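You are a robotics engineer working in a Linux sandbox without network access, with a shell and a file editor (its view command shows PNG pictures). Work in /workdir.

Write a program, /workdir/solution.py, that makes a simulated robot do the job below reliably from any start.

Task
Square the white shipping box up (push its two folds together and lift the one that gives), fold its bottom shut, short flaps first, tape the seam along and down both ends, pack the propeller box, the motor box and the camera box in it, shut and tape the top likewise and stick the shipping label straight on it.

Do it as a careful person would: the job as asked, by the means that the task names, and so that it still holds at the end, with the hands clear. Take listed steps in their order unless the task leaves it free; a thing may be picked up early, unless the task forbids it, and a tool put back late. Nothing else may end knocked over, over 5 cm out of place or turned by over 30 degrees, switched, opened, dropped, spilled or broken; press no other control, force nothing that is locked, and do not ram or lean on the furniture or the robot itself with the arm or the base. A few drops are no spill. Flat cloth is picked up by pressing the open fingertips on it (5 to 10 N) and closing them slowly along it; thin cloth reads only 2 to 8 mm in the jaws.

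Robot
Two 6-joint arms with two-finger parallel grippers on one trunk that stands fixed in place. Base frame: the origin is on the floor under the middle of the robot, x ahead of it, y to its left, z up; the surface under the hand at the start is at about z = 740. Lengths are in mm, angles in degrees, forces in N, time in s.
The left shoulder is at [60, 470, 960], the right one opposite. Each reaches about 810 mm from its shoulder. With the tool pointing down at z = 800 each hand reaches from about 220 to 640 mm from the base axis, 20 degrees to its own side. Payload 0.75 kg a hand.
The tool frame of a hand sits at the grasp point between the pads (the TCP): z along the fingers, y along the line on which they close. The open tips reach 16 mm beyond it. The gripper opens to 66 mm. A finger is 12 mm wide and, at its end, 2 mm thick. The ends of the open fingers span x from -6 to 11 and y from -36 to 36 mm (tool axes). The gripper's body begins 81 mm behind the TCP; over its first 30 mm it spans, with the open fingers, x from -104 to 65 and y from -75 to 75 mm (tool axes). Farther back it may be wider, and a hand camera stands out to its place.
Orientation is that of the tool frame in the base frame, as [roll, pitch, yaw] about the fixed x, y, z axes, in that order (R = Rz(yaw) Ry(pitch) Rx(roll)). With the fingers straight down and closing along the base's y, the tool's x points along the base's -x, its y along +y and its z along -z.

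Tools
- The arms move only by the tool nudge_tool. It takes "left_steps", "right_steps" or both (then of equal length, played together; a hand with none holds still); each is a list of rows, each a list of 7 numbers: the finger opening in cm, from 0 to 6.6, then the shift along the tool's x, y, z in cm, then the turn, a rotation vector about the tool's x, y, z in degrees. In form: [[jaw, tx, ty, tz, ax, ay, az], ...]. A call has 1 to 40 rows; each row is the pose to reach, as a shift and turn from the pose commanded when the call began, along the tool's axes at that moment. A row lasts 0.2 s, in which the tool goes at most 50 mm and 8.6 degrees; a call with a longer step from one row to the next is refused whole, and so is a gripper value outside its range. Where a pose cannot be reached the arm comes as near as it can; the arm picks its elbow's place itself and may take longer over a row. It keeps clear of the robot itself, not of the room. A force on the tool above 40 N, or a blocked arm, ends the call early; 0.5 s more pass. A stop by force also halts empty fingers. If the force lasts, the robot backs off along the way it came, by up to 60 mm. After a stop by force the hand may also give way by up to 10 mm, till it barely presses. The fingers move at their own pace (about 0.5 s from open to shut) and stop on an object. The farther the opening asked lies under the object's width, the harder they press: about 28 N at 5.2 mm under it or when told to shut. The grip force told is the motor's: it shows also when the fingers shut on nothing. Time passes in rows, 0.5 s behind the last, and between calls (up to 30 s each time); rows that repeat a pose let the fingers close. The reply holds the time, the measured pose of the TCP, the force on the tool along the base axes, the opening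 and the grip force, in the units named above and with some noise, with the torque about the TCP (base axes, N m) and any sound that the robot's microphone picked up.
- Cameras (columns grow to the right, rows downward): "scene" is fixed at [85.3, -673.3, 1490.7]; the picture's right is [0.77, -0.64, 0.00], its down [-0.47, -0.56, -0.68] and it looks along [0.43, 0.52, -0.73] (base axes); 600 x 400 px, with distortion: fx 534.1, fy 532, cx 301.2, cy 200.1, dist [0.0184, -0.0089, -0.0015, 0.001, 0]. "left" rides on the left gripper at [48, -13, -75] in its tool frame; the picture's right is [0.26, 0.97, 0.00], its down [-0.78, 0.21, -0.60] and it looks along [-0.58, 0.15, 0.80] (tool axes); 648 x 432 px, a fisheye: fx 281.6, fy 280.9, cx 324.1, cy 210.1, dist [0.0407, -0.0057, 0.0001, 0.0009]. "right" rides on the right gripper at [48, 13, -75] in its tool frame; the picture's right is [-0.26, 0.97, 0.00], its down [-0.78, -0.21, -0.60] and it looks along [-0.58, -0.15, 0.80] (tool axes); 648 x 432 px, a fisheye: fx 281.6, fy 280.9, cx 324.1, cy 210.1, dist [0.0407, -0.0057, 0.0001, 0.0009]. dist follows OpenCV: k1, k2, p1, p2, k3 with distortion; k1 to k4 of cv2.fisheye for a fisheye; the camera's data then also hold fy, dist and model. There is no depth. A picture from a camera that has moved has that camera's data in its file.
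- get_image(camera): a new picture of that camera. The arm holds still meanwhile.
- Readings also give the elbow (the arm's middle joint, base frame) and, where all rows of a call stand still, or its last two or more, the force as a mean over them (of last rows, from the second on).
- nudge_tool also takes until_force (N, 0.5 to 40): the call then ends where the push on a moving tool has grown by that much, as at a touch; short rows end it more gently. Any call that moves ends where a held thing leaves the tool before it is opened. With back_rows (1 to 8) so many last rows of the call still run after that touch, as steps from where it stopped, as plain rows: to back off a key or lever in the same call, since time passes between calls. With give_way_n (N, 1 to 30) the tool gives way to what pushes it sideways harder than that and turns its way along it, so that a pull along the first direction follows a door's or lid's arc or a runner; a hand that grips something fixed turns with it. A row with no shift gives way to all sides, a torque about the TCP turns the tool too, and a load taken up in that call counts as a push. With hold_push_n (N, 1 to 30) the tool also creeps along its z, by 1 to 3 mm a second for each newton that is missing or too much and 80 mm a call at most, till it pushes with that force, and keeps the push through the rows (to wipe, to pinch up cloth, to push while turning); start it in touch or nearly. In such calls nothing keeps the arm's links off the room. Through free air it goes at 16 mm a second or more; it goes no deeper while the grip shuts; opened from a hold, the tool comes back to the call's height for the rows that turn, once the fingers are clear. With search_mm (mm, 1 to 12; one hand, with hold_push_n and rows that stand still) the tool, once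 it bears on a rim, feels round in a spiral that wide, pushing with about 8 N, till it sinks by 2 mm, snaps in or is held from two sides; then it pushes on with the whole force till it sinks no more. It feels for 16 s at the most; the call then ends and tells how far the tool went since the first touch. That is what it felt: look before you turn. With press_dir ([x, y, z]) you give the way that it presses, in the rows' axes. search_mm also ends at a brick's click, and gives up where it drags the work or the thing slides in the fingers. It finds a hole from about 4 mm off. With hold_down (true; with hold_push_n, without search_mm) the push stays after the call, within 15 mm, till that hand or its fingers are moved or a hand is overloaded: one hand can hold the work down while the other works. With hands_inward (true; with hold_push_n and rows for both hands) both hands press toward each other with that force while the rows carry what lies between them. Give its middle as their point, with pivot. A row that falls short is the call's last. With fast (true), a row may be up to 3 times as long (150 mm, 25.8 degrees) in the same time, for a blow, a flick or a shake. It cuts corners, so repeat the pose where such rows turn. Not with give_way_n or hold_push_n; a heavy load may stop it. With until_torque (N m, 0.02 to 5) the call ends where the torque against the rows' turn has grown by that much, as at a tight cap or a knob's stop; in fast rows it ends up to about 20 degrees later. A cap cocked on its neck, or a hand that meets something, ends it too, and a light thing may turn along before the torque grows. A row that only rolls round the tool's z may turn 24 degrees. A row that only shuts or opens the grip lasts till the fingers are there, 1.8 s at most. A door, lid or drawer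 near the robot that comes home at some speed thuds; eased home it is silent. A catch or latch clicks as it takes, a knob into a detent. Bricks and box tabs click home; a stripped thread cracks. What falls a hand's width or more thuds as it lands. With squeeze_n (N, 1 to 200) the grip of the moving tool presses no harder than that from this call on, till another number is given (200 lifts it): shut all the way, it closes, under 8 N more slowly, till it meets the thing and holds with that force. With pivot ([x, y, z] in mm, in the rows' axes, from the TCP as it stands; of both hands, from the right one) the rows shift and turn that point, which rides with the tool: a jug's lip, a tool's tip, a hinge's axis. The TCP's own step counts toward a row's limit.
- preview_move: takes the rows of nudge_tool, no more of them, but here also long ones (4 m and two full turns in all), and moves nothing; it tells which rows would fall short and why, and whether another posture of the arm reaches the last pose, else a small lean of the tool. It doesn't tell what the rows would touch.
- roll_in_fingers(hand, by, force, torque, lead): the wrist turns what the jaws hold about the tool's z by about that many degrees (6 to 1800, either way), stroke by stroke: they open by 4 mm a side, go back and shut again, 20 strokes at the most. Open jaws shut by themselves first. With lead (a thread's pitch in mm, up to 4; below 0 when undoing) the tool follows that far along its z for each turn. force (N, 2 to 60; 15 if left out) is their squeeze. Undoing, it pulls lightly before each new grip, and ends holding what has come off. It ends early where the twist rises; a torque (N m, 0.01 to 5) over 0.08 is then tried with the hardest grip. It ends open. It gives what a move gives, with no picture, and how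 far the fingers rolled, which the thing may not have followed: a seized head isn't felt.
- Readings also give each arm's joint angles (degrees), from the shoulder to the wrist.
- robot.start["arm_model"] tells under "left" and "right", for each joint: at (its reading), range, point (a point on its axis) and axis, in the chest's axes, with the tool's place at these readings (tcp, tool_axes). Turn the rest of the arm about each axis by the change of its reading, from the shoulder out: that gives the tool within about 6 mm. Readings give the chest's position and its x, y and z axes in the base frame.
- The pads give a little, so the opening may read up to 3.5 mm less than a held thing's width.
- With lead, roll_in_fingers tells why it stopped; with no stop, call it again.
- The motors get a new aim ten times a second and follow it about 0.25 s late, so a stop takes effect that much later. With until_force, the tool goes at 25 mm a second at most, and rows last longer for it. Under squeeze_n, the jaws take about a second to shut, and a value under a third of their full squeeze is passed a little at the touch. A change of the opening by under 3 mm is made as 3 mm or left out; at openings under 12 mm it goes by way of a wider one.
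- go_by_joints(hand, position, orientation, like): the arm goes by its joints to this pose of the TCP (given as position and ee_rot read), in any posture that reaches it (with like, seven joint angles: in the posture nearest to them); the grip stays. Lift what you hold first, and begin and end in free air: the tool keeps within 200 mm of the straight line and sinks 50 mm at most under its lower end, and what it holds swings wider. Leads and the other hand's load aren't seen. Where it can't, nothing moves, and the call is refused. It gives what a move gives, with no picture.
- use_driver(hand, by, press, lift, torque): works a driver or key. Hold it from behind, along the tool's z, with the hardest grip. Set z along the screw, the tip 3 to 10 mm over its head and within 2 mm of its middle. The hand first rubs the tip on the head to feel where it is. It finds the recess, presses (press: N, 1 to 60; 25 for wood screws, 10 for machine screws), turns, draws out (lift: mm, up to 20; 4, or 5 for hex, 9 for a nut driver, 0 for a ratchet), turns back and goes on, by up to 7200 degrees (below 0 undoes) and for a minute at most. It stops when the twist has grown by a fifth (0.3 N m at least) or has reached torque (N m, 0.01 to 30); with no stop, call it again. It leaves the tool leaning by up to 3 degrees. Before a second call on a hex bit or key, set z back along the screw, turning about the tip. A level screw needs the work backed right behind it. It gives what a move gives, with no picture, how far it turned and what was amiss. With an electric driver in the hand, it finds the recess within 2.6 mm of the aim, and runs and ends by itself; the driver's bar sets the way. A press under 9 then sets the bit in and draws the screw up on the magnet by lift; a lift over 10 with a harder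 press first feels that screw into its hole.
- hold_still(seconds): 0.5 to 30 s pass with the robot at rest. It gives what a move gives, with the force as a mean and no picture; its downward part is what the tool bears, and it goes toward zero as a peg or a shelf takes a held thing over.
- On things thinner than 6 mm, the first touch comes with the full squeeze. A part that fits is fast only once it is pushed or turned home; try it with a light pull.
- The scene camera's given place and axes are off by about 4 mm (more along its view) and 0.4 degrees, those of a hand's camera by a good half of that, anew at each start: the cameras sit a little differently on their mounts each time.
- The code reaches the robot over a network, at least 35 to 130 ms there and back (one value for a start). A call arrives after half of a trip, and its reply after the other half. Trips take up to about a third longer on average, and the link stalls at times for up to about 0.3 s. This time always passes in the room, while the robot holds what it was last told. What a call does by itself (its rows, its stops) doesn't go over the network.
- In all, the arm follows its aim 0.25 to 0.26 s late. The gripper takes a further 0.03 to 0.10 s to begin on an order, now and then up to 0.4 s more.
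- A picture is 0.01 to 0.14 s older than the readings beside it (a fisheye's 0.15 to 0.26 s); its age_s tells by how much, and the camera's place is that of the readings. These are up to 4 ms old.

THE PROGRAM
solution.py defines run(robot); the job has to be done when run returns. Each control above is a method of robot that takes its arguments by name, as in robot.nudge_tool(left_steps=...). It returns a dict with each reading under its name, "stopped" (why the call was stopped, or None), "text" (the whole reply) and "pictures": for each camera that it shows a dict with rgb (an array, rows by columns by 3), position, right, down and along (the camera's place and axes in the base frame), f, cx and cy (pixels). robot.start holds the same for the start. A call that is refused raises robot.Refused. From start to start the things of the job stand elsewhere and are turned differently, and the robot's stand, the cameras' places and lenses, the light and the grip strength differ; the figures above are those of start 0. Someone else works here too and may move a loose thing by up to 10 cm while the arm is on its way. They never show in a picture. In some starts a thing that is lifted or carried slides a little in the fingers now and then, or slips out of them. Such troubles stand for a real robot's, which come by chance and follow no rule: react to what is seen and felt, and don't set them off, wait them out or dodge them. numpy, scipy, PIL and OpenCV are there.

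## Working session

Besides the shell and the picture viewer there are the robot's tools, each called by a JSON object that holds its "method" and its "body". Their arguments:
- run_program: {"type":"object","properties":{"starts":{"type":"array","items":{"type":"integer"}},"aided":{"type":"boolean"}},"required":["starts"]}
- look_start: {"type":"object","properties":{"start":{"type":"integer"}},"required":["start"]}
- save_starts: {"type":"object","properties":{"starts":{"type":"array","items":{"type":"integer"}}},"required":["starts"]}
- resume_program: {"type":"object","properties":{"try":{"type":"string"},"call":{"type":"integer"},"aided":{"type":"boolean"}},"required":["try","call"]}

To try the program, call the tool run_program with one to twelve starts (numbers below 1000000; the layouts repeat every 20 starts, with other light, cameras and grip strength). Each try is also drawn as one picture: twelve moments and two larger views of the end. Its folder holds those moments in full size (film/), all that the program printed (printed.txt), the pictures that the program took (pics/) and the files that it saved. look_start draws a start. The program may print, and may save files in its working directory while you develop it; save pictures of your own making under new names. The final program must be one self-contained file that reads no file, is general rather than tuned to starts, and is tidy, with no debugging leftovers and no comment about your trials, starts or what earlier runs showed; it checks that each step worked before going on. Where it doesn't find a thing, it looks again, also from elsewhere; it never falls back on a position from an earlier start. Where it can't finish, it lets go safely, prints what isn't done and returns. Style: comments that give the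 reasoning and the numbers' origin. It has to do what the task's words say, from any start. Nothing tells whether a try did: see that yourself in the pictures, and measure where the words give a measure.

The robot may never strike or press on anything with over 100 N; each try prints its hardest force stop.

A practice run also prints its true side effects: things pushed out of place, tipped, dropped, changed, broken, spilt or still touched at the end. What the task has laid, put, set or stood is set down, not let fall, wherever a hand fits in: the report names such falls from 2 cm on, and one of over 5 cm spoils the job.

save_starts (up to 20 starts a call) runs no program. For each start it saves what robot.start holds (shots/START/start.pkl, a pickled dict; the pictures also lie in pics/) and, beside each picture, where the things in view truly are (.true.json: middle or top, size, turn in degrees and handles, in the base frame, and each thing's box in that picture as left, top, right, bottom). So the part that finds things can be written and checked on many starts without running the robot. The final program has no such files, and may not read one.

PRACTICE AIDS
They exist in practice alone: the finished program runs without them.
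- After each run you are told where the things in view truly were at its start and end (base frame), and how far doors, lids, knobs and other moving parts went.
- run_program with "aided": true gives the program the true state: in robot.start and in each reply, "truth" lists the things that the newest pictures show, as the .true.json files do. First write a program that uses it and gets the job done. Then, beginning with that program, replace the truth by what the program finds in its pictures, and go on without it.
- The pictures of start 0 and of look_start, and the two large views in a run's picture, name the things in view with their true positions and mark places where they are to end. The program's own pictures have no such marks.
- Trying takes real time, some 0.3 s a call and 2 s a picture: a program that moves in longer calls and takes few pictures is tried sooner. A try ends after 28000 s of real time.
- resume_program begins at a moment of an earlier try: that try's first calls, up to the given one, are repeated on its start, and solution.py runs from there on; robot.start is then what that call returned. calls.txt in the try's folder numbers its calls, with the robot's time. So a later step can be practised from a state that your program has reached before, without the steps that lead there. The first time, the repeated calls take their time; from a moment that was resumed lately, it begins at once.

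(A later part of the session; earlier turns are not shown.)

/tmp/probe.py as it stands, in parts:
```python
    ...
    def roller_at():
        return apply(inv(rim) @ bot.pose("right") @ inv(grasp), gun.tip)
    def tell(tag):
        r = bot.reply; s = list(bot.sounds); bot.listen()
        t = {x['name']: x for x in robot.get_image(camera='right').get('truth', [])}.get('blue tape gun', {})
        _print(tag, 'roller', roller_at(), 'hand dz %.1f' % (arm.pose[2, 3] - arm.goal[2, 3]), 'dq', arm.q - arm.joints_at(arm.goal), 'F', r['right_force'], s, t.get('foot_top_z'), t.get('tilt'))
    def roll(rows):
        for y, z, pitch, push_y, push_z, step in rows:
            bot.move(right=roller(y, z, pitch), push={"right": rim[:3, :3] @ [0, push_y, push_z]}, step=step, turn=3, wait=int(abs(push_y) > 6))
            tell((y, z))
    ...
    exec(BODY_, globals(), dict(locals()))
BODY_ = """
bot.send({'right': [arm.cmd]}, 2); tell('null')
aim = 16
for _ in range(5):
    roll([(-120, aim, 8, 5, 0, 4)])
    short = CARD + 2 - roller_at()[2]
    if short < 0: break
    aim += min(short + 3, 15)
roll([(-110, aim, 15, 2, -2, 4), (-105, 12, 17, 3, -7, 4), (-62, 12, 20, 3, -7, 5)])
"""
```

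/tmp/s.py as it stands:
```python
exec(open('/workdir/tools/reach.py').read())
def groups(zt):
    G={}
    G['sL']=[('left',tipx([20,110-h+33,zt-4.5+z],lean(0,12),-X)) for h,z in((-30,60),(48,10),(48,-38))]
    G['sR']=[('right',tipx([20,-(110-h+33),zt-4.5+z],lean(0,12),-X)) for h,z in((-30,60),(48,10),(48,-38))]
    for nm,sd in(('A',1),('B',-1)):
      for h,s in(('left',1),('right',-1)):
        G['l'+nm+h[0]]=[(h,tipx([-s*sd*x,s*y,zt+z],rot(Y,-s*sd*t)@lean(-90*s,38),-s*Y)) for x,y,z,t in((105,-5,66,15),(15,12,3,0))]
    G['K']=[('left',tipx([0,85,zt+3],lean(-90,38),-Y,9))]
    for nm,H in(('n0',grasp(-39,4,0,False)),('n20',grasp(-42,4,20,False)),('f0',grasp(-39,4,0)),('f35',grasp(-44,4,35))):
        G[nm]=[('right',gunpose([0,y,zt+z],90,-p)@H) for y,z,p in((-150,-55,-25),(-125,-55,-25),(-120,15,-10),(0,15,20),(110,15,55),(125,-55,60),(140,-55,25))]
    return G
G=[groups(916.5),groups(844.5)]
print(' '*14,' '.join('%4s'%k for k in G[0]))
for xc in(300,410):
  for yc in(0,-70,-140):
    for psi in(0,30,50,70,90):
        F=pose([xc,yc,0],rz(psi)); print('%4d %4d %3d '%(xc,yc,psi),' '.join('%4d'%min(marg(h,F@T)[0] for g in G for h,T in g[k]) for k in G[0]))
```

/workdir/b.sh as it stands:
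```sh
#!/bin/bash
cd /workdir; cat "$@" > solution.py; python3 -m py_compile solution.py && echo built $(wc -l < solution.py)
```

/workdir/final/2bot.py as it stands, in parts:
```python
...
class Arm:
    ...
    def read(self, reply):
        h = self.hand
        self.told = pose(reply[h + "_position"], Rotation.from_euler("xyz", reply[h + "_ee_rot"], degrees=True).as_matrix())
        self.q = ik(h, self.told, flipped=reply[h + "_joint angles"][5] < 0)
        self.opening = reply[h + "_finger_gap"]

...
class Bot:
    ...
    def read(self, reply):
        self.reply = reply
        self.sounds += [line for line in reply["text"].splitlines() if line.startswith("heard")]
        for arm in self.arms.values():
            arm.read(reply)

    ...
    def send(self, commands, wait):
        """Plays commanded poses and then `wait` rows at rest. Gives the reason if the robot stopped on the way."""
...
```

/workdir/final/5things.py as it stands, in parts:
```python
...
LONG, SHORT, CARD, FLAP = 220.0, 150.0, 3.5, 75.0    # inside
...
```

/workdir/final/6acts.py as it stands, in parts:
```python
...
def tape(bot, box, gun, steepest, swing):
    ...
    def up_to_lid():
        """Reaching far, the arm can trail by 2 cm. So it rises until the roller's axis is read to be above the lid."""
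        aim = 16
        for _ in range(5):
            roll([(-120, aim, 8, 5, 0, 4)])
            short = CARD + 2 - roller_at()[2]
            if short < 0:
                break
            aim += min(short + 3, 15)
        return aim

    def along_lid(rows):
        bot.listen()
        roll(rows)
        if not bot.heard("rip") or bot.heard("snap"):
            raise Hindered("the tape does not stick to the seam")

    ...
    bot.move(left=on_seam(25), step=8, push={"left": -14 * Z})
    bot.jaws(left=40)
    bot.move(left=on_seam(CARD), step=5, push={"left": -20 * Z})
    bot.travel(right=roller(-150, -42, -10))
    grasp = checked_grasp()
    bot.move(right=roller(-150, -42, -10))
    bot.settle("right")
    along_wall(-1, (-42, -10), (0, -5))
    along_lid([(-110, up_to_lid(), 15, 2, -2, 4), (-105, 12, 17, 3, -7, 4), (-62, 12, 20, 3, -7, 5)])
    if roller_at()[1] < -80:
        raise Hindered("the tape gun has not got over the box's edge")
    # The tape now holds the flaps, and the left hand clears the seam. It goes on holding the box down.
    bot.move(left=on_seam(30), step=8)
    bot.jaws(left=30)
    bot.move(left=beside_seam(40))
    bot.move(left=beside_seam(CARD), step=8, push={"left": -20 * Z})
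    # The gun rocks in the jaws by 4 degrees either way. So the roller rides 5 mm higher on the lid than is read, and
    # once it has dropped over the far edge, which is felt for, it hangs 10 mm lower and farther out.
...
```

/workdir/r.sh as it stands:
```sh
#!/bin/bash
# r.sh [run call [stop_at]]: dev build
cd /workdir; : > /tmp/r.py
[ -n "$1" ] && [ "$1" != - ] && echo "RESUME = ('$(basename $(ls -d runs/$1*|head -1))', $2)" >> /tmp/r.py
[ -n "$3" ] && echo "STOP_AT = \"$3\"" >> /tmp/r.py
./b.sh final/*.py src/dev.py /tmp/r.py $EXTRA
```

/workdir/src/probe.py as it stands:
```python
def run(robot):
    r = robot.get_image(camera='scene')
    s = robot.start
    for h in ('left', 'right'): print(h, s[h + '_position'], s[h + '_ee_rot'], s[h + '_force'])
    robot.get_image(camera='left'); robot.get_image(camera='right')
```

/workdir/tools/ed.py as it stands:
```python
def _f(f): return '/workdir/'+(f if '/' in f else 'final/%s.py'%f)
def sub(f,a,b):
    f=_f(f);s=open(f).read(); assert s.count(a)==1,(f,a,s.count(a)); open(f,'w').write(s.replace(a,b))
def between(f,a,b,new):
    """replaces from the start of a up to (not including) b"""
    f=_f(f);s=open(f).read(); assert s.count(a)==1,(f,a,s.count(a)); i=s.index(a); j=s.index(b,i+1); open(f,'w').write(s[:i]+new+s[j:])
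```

{"method": "resume_program", "body": {"try": "180_start219", "call": 372, "aided": true}}

```text
start 219: the program ran to its end; ended at 680 s after 17 calls; force stops 0; side effects: parcel back bottom is still touched; parcel front bottom is still touched; parcel gun is still touched; picture: runs/186_start219/film.png
truly, at the start (base frame, mm): propeller box middle [526.0, 59.0, 755.0], turned 62.0 degrees; white shipping box inside top [444.0, -234.0, 818.0], turned -82.0 degrees; motor box middle [366.0, -2.0, 760.0], turned -138.0 degrees; camera box middle [384.0, 172.0, 757.0], turned 84.0 degrees; shipping label middle [635.0, 107.0, 815.0], turned -82.0 degrees; white shipping box left bottom flap middle [399.0, -205.0, 748.0], turned to 0.0 degrees (shut 90.0, open 0.0); white shipping box front bottom flap middle [401.0, -240.0, 742.0], turned to 0.0 degrees (shut 90.0, open 0.0); speed controller deck middle [425.0, 660.0, 752.0], turned -90.0 degrees; white shipping box left wall middle [483.0, -193.0, 748.0], turned to 2.0 degrees (shut 90.0, open 0.0); white shipping box back bottom flap middle [422.0, -389.0, 751.0], turned to 0.0 degrees (shut 90.0, open 0.0); purple flight controller middle [380.0, 550.0, 745.0], turned -90.0 degrees; gold thumb nut middle [375.0, 781.0, 747.0], turned -90.0 degrees; white shipping box back wall middle [510.0, -376.0, 751.0], turned to 178.0 degrees (shut 90.0, open 0.0); white shipping box right bottom flap middle [431.0, -423.0, 744.0], turned to -0.0 degrees (shut 90.0, open 0.0); top plate middle [483.0, 540.0, 747.0], turned -90.0 degrees; white shipping box left top flap middle [567.0, -181.0, 748.0], turned to 0.0 degrees (shut 90.0, open 0.0)
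truly, at the end (base frame, mm): white shipping box middle [375.0, -106.0, 867.0], turned -28.0 degrees; propeller box middle [493.0, 281.0, 755.0], turned -1.0 degrees; white shipping box inside top [410.0, -37.0, 912.0], turned -28.0 degrees; motor box middle [371.0, 281.0, 760.0], turned -90.0 degrees; camera box middle [384.0, 172.0, 757.0], turned 84.0 degrees; shipping label middle [636.0, 107.0, 819.0], turned -82.0 degrees; white shipping box left bottom flap middle [347.0, -6.0, 913.0], turned to 90.1 degrees (shut 90.0, open 0.0); white shipping box left wall middle [314.0, 13.0, 866.0], turned to 87.4 degrees (shut 90.0, open 0.0); blue tape gun middle [508.0, -84.0, 1033.0], turned -39.0 degrees; white shipping box front bottom flap middle [392.0, -72.0, 918.0], turned to 90.3 degrees (shut 90.0, open 0.0); white shipping box back bottom flap middle [433.0, -6.0, 918.0], turned to 90.3 degrees (shut 90.0, open 0.0); white shipping box back wall middle [452.0, 27.0, 868.0], turned to 92.6 degrees (shut 90.0, open 0.0); white shipping box right bottom flap middle [479.0, -72.0, 916.0], turned to 90.0 degrees (shut 90.0, open 0.0); white shipping box left top flap middle [316.0, 12.0, 781.0], turned to 0.2 degrees (shut 90.0, open 0.0); white shipping box front top flap middle [378.0, -103.0, 779.0], turned to 5.7 degrees (shut 90.0, open 0.0); white shipping box right wall middle [513.0, -91.0, 870.0], turned to 87.4 degrees (shut 90.0, open 0.0)
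truly, parts that move: white shipping box left bottom flap turns from 90 (shut) to 0 (open) degrees: 0 at the start, 0 to 90.1 on the way, 90.1 at the end; white shipping box front bottom flap turns from 90 (shut) to 0 (open) degrees: 0 at the start, 0 to 90.3 on the way, 90.3 at the end; white shipping box left wall turns from 90 (shut) to 0 (open) degrees: 2 at the start, 2 to 87.4 on the way, 87.4 at the end; white shipping box back bottom flap turns from 90 (shut) to 0 (open) degrees: 0 at the start, 0 to 90.3 on the way, 90.3 at the end; white shipping box back wall turns from 90 (shut) to 0 (open) degrees: 178 at the start, 92.6 to 178 on the way, 92.6 at the end; white shipping box right bottom flap turns from 90 (shut) to 0 (open) degrees: -0 at the start, -0 to 90 on the way, 90 at the end; white shipping box left top flap turns from 90 (shut) to 0 (open) degrees: 0 at the start, 0 to 0.2 on the way, 0.2 at the end; white shipping box front top flap turns from 90 (shut) to 0 (open) degrees: 4 at the start, 3.7 to 5.7 on the way, 5.7 at the end
start roller [   1.4 -107.2   -8.3] hand dz -9.2 dq [ 0.6  3.3 -4.7 -0.2  2.8  1.3] F [-8.5, -13.1, -9.0] ['heard: rip, rip'] [886.0, 1195.0] 88
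null roller [   2.  -106.9  -10.3] hand dz -11.3 dq [ 0.7  3.6 -5.  -0.4  2.9  1.7] F [-5.1, -9.9, -7.8] [] [886.0, 1194.0] 88
(-120, 16) roller [  -1.  -106.1  -30. ] hand dz -47.5 dq [ 0.7  6.5 -3.7  0.2  3.   1.6] F [24.4, 13.4, 4.3] ['heard: rip'] [866.0, 1194.0] 85
(-120, 31) roller [  -1.5 -106.2  -16.9] hand dz -49.3 dq [ 0.6  6.7 -3.9  0.4  3.2  1.2] F [-17.2, -16.7, -15.6] [] [879.0, 1207.0] 85
(-120, 46) roller [   0.3 -106.5   -2.2] hand dz -49.8 dq [ 0.7  7.9 -6.1  0.4  4.3  1.7] F [-13.9, -13.2, -13.4] [] [894.0, 1222.0] 85
(-120, np.float64(56.736911885831546)) roller [   2.1 -107.1   12.1] hand dz -46.0 dq [  0.8  10.5 -12.    0.2   7.1   2.4] F [-6.9, -8.1, -6.7] ['heard: rip'] [908.0, 1234.0] 85
(-110, np.float64(56.736911885831546)) roller [   0.8 -106.5   10.1] hand dz -46.7 dq [-0.2  6.9 -4.4  0.7  3.   0.7] F [22.3, 16.3, 8.4] [] [907.0, 1240.0] 86
(-105, 12) roller [  -6.6 -106.9  -34.8] hand dz -46.8 dq [-0.7  6.4 -3.4  0.4  3.   0.1] F [20.8, 9.2, 5.3] ['heard: rip'] [863.0, 1197.0] 86
(-62, 12) roller [-14.  -95.5 -34.3] hand dz -47.3 dq [-3.1  6.8 -3.6  0.2  2.7 -3. ] F [26.6, 5.7, 1.2] [] [868.0, 1199.0] 87
```

```bash
cd /workdir; cat runs/186_start219/out.txt | cut -c1-250; tail -22 runs/186_start219/calls.txt; cat runs/184_start219/printed.txt | cut -c1-260; sed -n 360,385p runs/180_start219/calls.txt
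```

```text
368 655.5 s nudge_tool
369 656.9 s nudge_tool
370 658.3 s nudge_tool
371 659.7 s nudge_tool
372 663.1 s nudge_tool
373 663.2 s get_image
374 664.4 s nudge_tool
375 664.5 s get_image
376 667.3 s nudge_tool
377 667.4 s get_image
378 668.8 s nudge_tool
379 668.9 s get_image
380 670.3 s nudge_tool
381 670.4 s get_image
382 671.6 s nudge_tool
383 671.7 s get_image
384 674.3 s nudge_tool
385 674.4 s get_image
386 677.4 s nudge_tool
387 677.5 s get_image
388 680.3 s nudge_tool
389 680.4 s get_image
start roller [   1.4 -107.2   -8.3] hand dz -9.2 dq [ 0.6  3.3 -4.7 -0.2  2.8  1.3] F [-8.5, -13.1, -9.0] ['heard: rip, rip'] [886.0, 1195.0] 88
t: 663.1
left_position: [327.3, 3.3, 938.7]
left_ee_rot: [178.0, 40.6, 148.4]
left_force: [-4.8, 2.9, 21.6]
left_moment: [0.11, -0.01, 0.06]
left_finger_gap: 39.1
left_grip_force: 0.1
left_joint angles: [69.3, 20.7, 0.0, 94.8, -42.0, 39.5, 65.6]
left_elbow: [116.9, 319.0, 1219.9]
right_position: [558.3, -108.1, 1082.3]
right_ee_rot: [175.6, 33.3, -120.0]
right_force: [-8.5, -13.1, -9.0]
right_moment: [-0.45, -0.84, 0.06]
right_finger_gap: 23.0
right_grip_force: 24.0
right_joint angles: [29.6, 41.9, 0.0, 27.7, 20.2, 83.5, -29.2]
right_elbow: [273.2, -348.9, 1144.0]
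right joints allow a turn about the tool's z of: [200.0, -140.0]
chest position: [-0.1, -0.2, 960.0]
chest axes: [[1.0, 0.0, 0.0002], [0.0, 1.0, 0.0], [-0.0002, 0.0, 1.0]]
heard: rip, rip
assumed cmd [ 536.1 -104.6 1143.2] [ 177.4   39.5 -118.1] told [ 558.3 -108.1 1082.3] q [ 29.6  41.8  27.7  20.2  83.4 -29.2] [ 30.4  34.3  31.5  22.   80.9 -29.3]
null roller [   2.  -106.9  -10.3] hand dz -11.3 dq [ 0.7  3.6 -5.  -0.4  2.9  1.7] F [-5.1, -9.9, -7.8] [] [886.0, 1194.0] 88
(-120, 16) roller [  -0.7 -105.9  -29.8] hand dz -47.3 dq [ 0.7  6.6 -3.9  0.2  3.1  1.7] F [24.5, 14.9, 4.3] ['heard: rip'] [866.0, 1194.0] 85
cmd [ 511.9  -94.9 1153.8] told [ 532.3  -84.5 1068.2] [ 36.9  34.1  43.4   7.6  72.8 -28.3] [ 37.1  24.   47.2   8.1  69.3 -29.3]
t: 667.3
left_position: [327.4, 3.3, 938.7]
left_ee_rot: [178.0, 40.6, 148.4]
left_force: [-2.7, 2.5, 21.4]
left_moment: [0.13, 0.0, 0.07]
left_finger_gap: 39.1
left_grip_force: 0.0
left_joint angles: [69.3, 20.7, 0.0, 94.8, -42.0, 39.4, 65.6]
left_elbow: [116.9, 319.0, 1219.9]
right_position: [532.3, -84.5, 1068.2]
right_ee_rot: [-172.0, 29.7, -113.0]
right_force: [24.5, 14.9, 4.3]
right_moment: [-0.32, -0.2, 0.12]
right_finger_gap: 22.8
right_grip_force: 23.9
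right_joint angles: [36.9, 34.1, 0.0, 43.4, 7.5, 72.8, -28.4]
right_elbow: [234.0, -339.0, 1175.0]
right joints allow a turn about the tool's z of: [200.0, -140.0]
chest position: [0.0, -0.2, 960.0]
chest axes: [[1.0, 0.0, 0.0002], [0.0, 1.0, 0.0], [-0.0002, 0.0, 1.0]]
heard: rip
360 647.6 s nudge_tool
361 650.2 s nudge_tool
362 650.3 s get_image
363 651.4 s nudge_tool
364 652.2 s nudge_tool
365 653.0 s nudge_tool
366 654.0 s nudge_tool
367 654.7 s nudge_tool
368 655.5 s nudge_tool
369 656.9 s nudge_tool
370 658.3 s nudge_tool
371 659.7 s nudge_tool
372 663.1 s nudge_tool
373 665.8 s nudge_tool
374 668.2 s nudge_tool
375 669.6 s nudge_tool
376 672.4 s nudge_tool
377 674.0 s nudge_tool
378 678.0 s nudge_tool
379 679.8 s nudge_tool
380 686.0 s nudge_tool
381 690.5 s nudge_tool
382 692.0 s nudge_tool
383 697.3 s nudge_tool
384 700.0 s nudge_tool
385 700.1 s get_image
```

```bash
cd /workdir; cat final/1geo.py | sed -n 60,201p
```

```text
def sin(deg):
    return np.sin(np.radians(deg))


def cos(deg):
    return np.cos(np.radians(deg))


def rx(deg):
    c, s = cos(deg), sin(deg)
    return np.array([[1, 0, 0], [0, c, -s], [0, s, c]])


def ry(deg):
    c, s = cos(deg), sin(deg)
    return np.array([[c, 0, s], [0, 1, 0], [-s, 0, c]])


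def rz(deg):
    c, s = cos(deg), sin(deg)
    return np.array([[c, -s, 0], [s, c, 0], [0, 0, 1]])


def rotv(v):
    """Rotation matrix of a rotation vector."""
    return cv2.Rodrigues(np.radians(np.asarray(v, float)))[0]


def logr(R):
    return Rotation.from_matrix(R).as_rotvec(degrees=True)


def pose(p=(0, 0, 0), R=None):
    T = np.eye(4)
    T[:3, 3] = p
    if R is not None:
        T[:3, :3] = R
    return T


def nudged(v):
    """The pose of a shift and a rotation vector."""
    return pose(v[:3], rotv(v[3:6]))


def shifted(T, d):
    return pose(T[:3, 3] + np.asarray(d, float), T[:3, :3])


def inv(T):
    return pose(-T[:3, :3].T @ T[:3, 3], T[:3, :3].T)


def apply(T, points):
    return np.asarray(points, float) @ T[:3, :3].T + T[:3, 3]


def axes_zx(z, x):
    """Axes with that z and with x as near to `x` as can be."""
    z = unit(z)
    x = unit(np.asarray(x, float) - z * np.dot(x, z))
    return np.array([x, [z[1] * x[2] - z[2] * x[1], z[2] * x[0] - z[0] * x[2], z[0] * x[1] - z[1] * x[0]], z]).T


def blend(A, B, s):
    return pose(A[:3, 3] + s * (B[:3, 3] - A[:3, 3]), A[:3, :3] @ rotv(s * logr(A[:3, :3].T @ B[:3, :3])))


def gap(A, B):
    """Distance and angle between two poses."""
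    cosine = (np.sum(A[:3, :3] * B[:3, :3]) - 1) / 2
    return np.linalg.norm(A[:3, 3] - B[:3, 3]), np.degrees(np.arccos(np.clip(cosine, -1, 1)))


def wrap(angle, period=360.0):
    return (angle + period / 2) % period - period / 2


def heading(v):
    return np.degrees(np.arctan2(v[1], v[0]))


def lean(azimuth, angle):
    """The direction that points down, swung by `angle` toward `azimuth`."""
    return rz(azimuth) @ vec(sin(angle), 0, -cos(angle))


def tip_at(point, z, x, across=3.5):
    """Tool pose with the fingers' end at `point`. That end spans x from -2 to 9; `across` picks the place on it."""
    R = axes_zx(z, x)
    return pose(np.asarray(point, float) - R @ [across, 0, 16], R)


# ---------------------------------------------------------------------------------------------------------------
# The arms

# Link lengths as they follow from robot.start["arm_model"]; the left arm is the right one's mirror.
SHOULDER = {"left": vec(60, 470, 960), "right": vec(60, -470, 960)}
MIRROR = {"left": vec(-1, 1, 1, -1, 1, -1), "right": np.ones(6)}
UPPER, FORE, HAND = vec(59.55, 0, 300), 300.0, 199.7
# The joints' ranges less a reserve for sag, friction and zero errors; elbow and wrist stay clear of being straight.
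Q_MIN, Q_MAX = vec(-120, -95, 22, -168, 8, -168), vec(120, 68, 168, 168, 121, 168)


def other(hand):
    return HANDS[hand == "left"]


def chain(hand, q):
    """Tool pose, and a point on and the direction of each joint's axis."""
    R1 = rz(q[0])
    R2 = R1 @ ry(q[1])
    R3 = R2 @ ry(q[2])
    R4 = R3 @ rz(q[3])
    R6 = R4 @ ry(q[4]) @ rz(q[5])
    s = SHOULDER[hand]
    e = s + R2 @ UPPER
    w = e + R3[:, 2] * FORE
    return (pose(w + R6[:, 2] * HAND, R6), np.array([s, s, e, w, w, w]),
            np.array([Z, R1[:, 1], R1[:, 1], R3[:, 2], R4[:, 1], R6[:, 2]]))


def fk(hand, q):
    return chain(hand, q)[0]


def ik(hand, T, flipped=False):
    """Elbow-up joint angles for a tool pose. The wrist bends one way only, so no path crosses its singularity."""
    w = T[:3, 3] - T[:3, 2] * HAND - SHOULDER[hand]
    q1 = np.degrees(np.arctan2(w[1], w[0]))
    d, a = np.linalg.norm(w), np.linalg.norm(UPPER)
    bend = np.arccos(np.clip((d * d - a * a - FORE ** 2) / (2 * a * FORE), -1, 1))
    lean = np.arctan2(np.hypot(w[0], w[1]), w[2]) - np.arctan2(FORE * np.sin(bend), a + FORE * np.cos(bend))
    off = np.arctan2(UPPER[0], UPPER[2])
    q2, q3 = np.degrees(lean - off), np.degrees(bend + off)
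    W = (rz(q1) @ ry(q2 + q3)).T @ T[:3, :3]
    sign = -1 if flipped else 1
    q4 = np.degrees(np.arctan2(sign * W[1, 2], sign * W[0, 2]))
    q5 = sign * np.degrees(np.arccos(np.clip(W[2, 2], -1, 1)))
    V = (rz(q4) @ ry(q5)).T @ W
    return vec(q1, q2, q3, q4, q5, np.degrees(np.arctan2(V[1, 0], V[0, 0])))
```

```bash
cd /workdir; python3 - <<'E'
exec(open('/workdir/tools/ed.py').read())
sub('6acts','''        """Reaching far, the arm can trail by 2 cm. So it rises until the roller's axis is read to be above the lid."""
        aim = 16
        for _ in range(5):
            roll([(-120, aim, 8, 5, 0, 4)])
            short = CARD + 2 - roller_at()[2]
            if short < 0:
                break
            aim += min(short + 3, 15)
        return aim
''','''        """Rises until the roller's axis is read to be above the lid. Gives the arm's sag, which at far reach can be 2 cm."""
        sag = 0
        for _ in range(5):
            roll([(-120, 16 + sag, 8, 5, 0, 4)])
            short = CARD + 2 - roller_at()[2]
            if short < 0:
                break
            sag += min(short + 3, 15)
        return sag
''')
sub('6acts','''    along_lid([(-110, up_to_lid(), 15, 2, -2, 4), (-105, 12, 17, 3, -7, 4), (-62, 12, 20, 3, -7, 5)])
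''','''    sag = up_to_lid()
    along_lid([(-110, 16 + sag, 15, 2, -2, 4), (-105, 12 + sag, 17, 3, -7, 4), (-62, 12 + sag, 20, 3, -7, 5)])
''')
s=open('/tmp/probe.py').read()
i=s.index('BODY_ = """')
s=s[:i]+'''BODY_ = """
bot.send({'right': [arm.cmd]}, 2); tell('null')
sag = 0
for _ in range(5):
    roll([(-120, 16 + sag, 8, 5, 0, 4)])
    short = CARD + 2 - roller_at()[2]
    if short < 0: break
    sag += min(short + 3, 15)
roll([(-110, 16 + sag, 15, 2, -2, 4), (-105, 12 + sag, 17, 3, -7, 4), (-62, 12 + sag, 20, 3, -7, 5)])
"""
'''
open('/tmp/probe.py','w').write(s)
E
EXTRA=/tmp/probe.py ./r.sh
```

```text
built 2786
```

{"method": "resume_program", "body": {"try": "180_start219", "call": 372, "aided": true}}

```text
start 219: the program ran to its end; ended at 679 s after 17 calls; force stops 0; side effects: parcel back bottom is still touched; parcel front bottom is still touched; parcel gun is still touched; picture: runs/187_start219/film.png
truly, at the start (base frame, mm): propeller box middle [526.0, 59.0, 755.0], turned 62.0 degrees; white shipping box inside top [444.0, -234.0, 818.0], turned -82.0 degrees; motor box middle [366.0, -2.0, 760.0], turned -138.0 degrees; camera box middle [384.0, 172.0, 757.0], turned 84.0 degrees; shipping label middle [635.0, 107.0, 815.0], turned -82.0 degrees; white shipping box left bottom flap middle [399.0, -205.0, 748.0], turned to 0.0 degrees (shut 90.0, open 0.0); white shipping box front bottom flap middle [401.0, -240.0, 742.0], turned to 0.0 degrees (shut 90.0, open 0.0); speed controller deck middle [425.0, 660.0, 752.0], turned -90.0 degrees; white shipping box left wall middle [483.0, -193.0, 748.0], turned to 2.0 degrees (shut 90.0, open 0.0); white shipping box back bottom flap middle [422.0, -389.0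, 751.0], turned to 0.0 degrees (shut 90.0, open 0.0); purple flight controller middle [380.0, 550.0, 745.0], turned -90.0 degrees; gold thumb nut middle [375.0, 781.0, 747.0], turned -90.0 degrees; white shipping box back wall middle [510.0, -376.0, 751.0], turned to 178.0 degrees (shut 90.0, open 0.0); white shipping box right bottom flap middle [431.0, -423.0, 744.0], turned to -0.0 degrees (shut 90.0, open 0.0); top plate middle [483.0, 540.0, 747.0], turned -90.0 degrees; white shipping box left top flap middle [567.0, -181.0, 748.0], turned to 0.0 degrees (shut 90.0, open 0.0)
truly, at the end (base frame, mm): white shipping box middle [379.0, -104.0, 866.0], turned -28.0 degrees; propeller box middle [493.0, 281.0, 755.0], turned -1.0 degrees; white shipping box inside top [414.0, -36.0, 911.0], turned -28.0 degrees; motor box middle [371.0, 281.0, 760.0], turned -90.0 degrees; camera box middle [384.0, 172.0, 757.0], turned 84.0 degrees; shipping label middle [636.0, 107.0, 819.0], turned -82.0 degrees; white shipping box left bottom flap middle [351.0, -4.0, 913.0], turned to 90.2 degrees (shut 90.0, open 0.0); white shipping box left wall middle [318.0, 15.0, 866.0], turned to 87.4 degrees (shut 90.0, open 0.0); blue tape gun middle [477.0, -53.0, 1081.0], turned -38.0 degrees; white shipping box front bottom flap middle [396.0, -70.0, 917.0], turned to 90.3 degrees (shut 90.0, open 0.0); white shipping box back bottom flap middle [438.0, -4.0, 917.0], turned to 90.3 degrees (shut 90.0, open 0.0); white shipping box back wall middle [455.0, 29.0, 866.0], turned to 92.6 degrees (shut 90.0, open 0.0); white shipping box left top flap middle [318.0, 15.0, 781.0], turned to 0.2 degrees (shut 90.0, open 0.0); white shipping box right bottom flap middle [483.0, -70.0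, 913.0], turned to 90.0 degrees (shut 90.0, open 0.0); white shipping box front top flap middle [380.0, -102.0, 778.0], turned to 3.5 degrees (shut 90.0, open 0.0); white shipping box back top flap middle [456.0, 31.0, 778.0], turned to -2.0 degrees (shut 90.0, open 0.0)
truly, parts that move: white shipping box left bottom flap turns from 90 (shut) to 0 (open) degrees: 0 at the start, 0 to 90.2 on the way, 90.2 at the end; white shipping box front bottom flap turns from 90 (shut) to 0 (open) degrees: 0 at the start, 0 to 90.3 on the way, 90.3 at the end; white shipping box left wall turns from 90 (shut) to 0 (open) degrees: 2 at the start, 2 to 87.4 on the way, 87.4 at the end; white shipping box back bottom flap turns from 90 (shut) to 0 (open) degrees: 0 at the start, 0 to 90.3 on the way, 90.3 at the end; white shipping box back wall turns from 90 (shut) to 0 (open) degrees: 178 at the start, 92.6 to 178 on the way, 92.6 at the end; white shipping box right bottom flap turns from 90 (shut) to 0 (open) degrees: -0 at the start, -0 to 90 on the way, 90 at the end; white shipping box left top flap turns from 90 (shut) to 0 (open) degrees: 0 at the start, 0 to 0.2 on the way, 0.2 at the end; white shipping box front top flap turns from 90 (shut) to 0 (open) degrees: 4 at the start, 3.5 to 4 on the way, 3.5 at the end
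start roller [   1.4 -107.2   -8.3] hand dz -9.2 dq [ 0.6  3.3 -4.7 -0.2  2.8  1.3] F [-8.5, -13.1, -9.0] ['heard: rip, rip'] [886.0, 1195.0] 88
null roller [   2.  -106.9  -10.3] hand dz -11.3 dq [ 0.7  3.6 -5.  -0.4  2.9  1.7] F [-5.1, -9.9, -7.8] [] [886.0, 1194.0] 88
(-120, 16) roller [  -1.  -106.1  -30. ] hand dz -47.5 dq [ 0.7  6.5 -3.7  0.2  3.   1.6] F [24.4, 13.4, 4.3] ['heard: rip'] [866.0, 1194.0] 85
(-120, 31) roller [  -1.5 -106.2  -16.9] hand dz -49.3 dq [ 0.6  6.7 -3.9  0.4  3.2  1.2] F [-17.2, -16.7, -15.6] [] [879.0, 1207.0] 85
(-120, 46) roller [   0.3 -106.5   -2.2] hand dz -49.8 dq [ 0.7  7.9 -6.1  0.4  4.3  1.7] F [-13.9, -13.2, -13.4] [] [894.0, 1222.0] 85
(-120, np.float64(56.736911885831546)) roller [   2.1 -107.1   12.1] hand dz -46.0 dq [  0.8  10.5 -12.    0.2   7.1   2.4] F [-6.9, -8.1, -6.7] ['heard: rip'] [908.0, 1234.0] 85
(-110, np.float64(56.736911885831546)) roller [   0.8 -106.5   10.1] hand dz -46.7 dq [-0.2  6.9 -4.4  0.7  3.   0.7] F [22.3, 16.3, 8.4] [] [907.0, 1240.0] 86
(-105, np.float64(52.736911885831546)) roller [   0.6 -103.8    8.5] hand dz -44.0 dq [-0.4  6.8 -4.5  0.9  3.1 -0.1] F [20.0, 11.6, 9.9] [] [906.0, 1240.0] 86
(-62, np.float64(52.736911885831546)) roller [  5.  -47.7  15.4] hand dz -36.2 dq [-0.3  6.1 -4.5  2.8  3.1 -0. ] F [5.0, 4.0, 3.2] ['heard: rip'] [914.0, 1248.0] 87
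```

```bash
cd /workdir; rm -rf final_bak27; cp -r final final_bak27; ./b.sh final/*.py; cp solution.py solution_188.py
```

```text
built 2632
```

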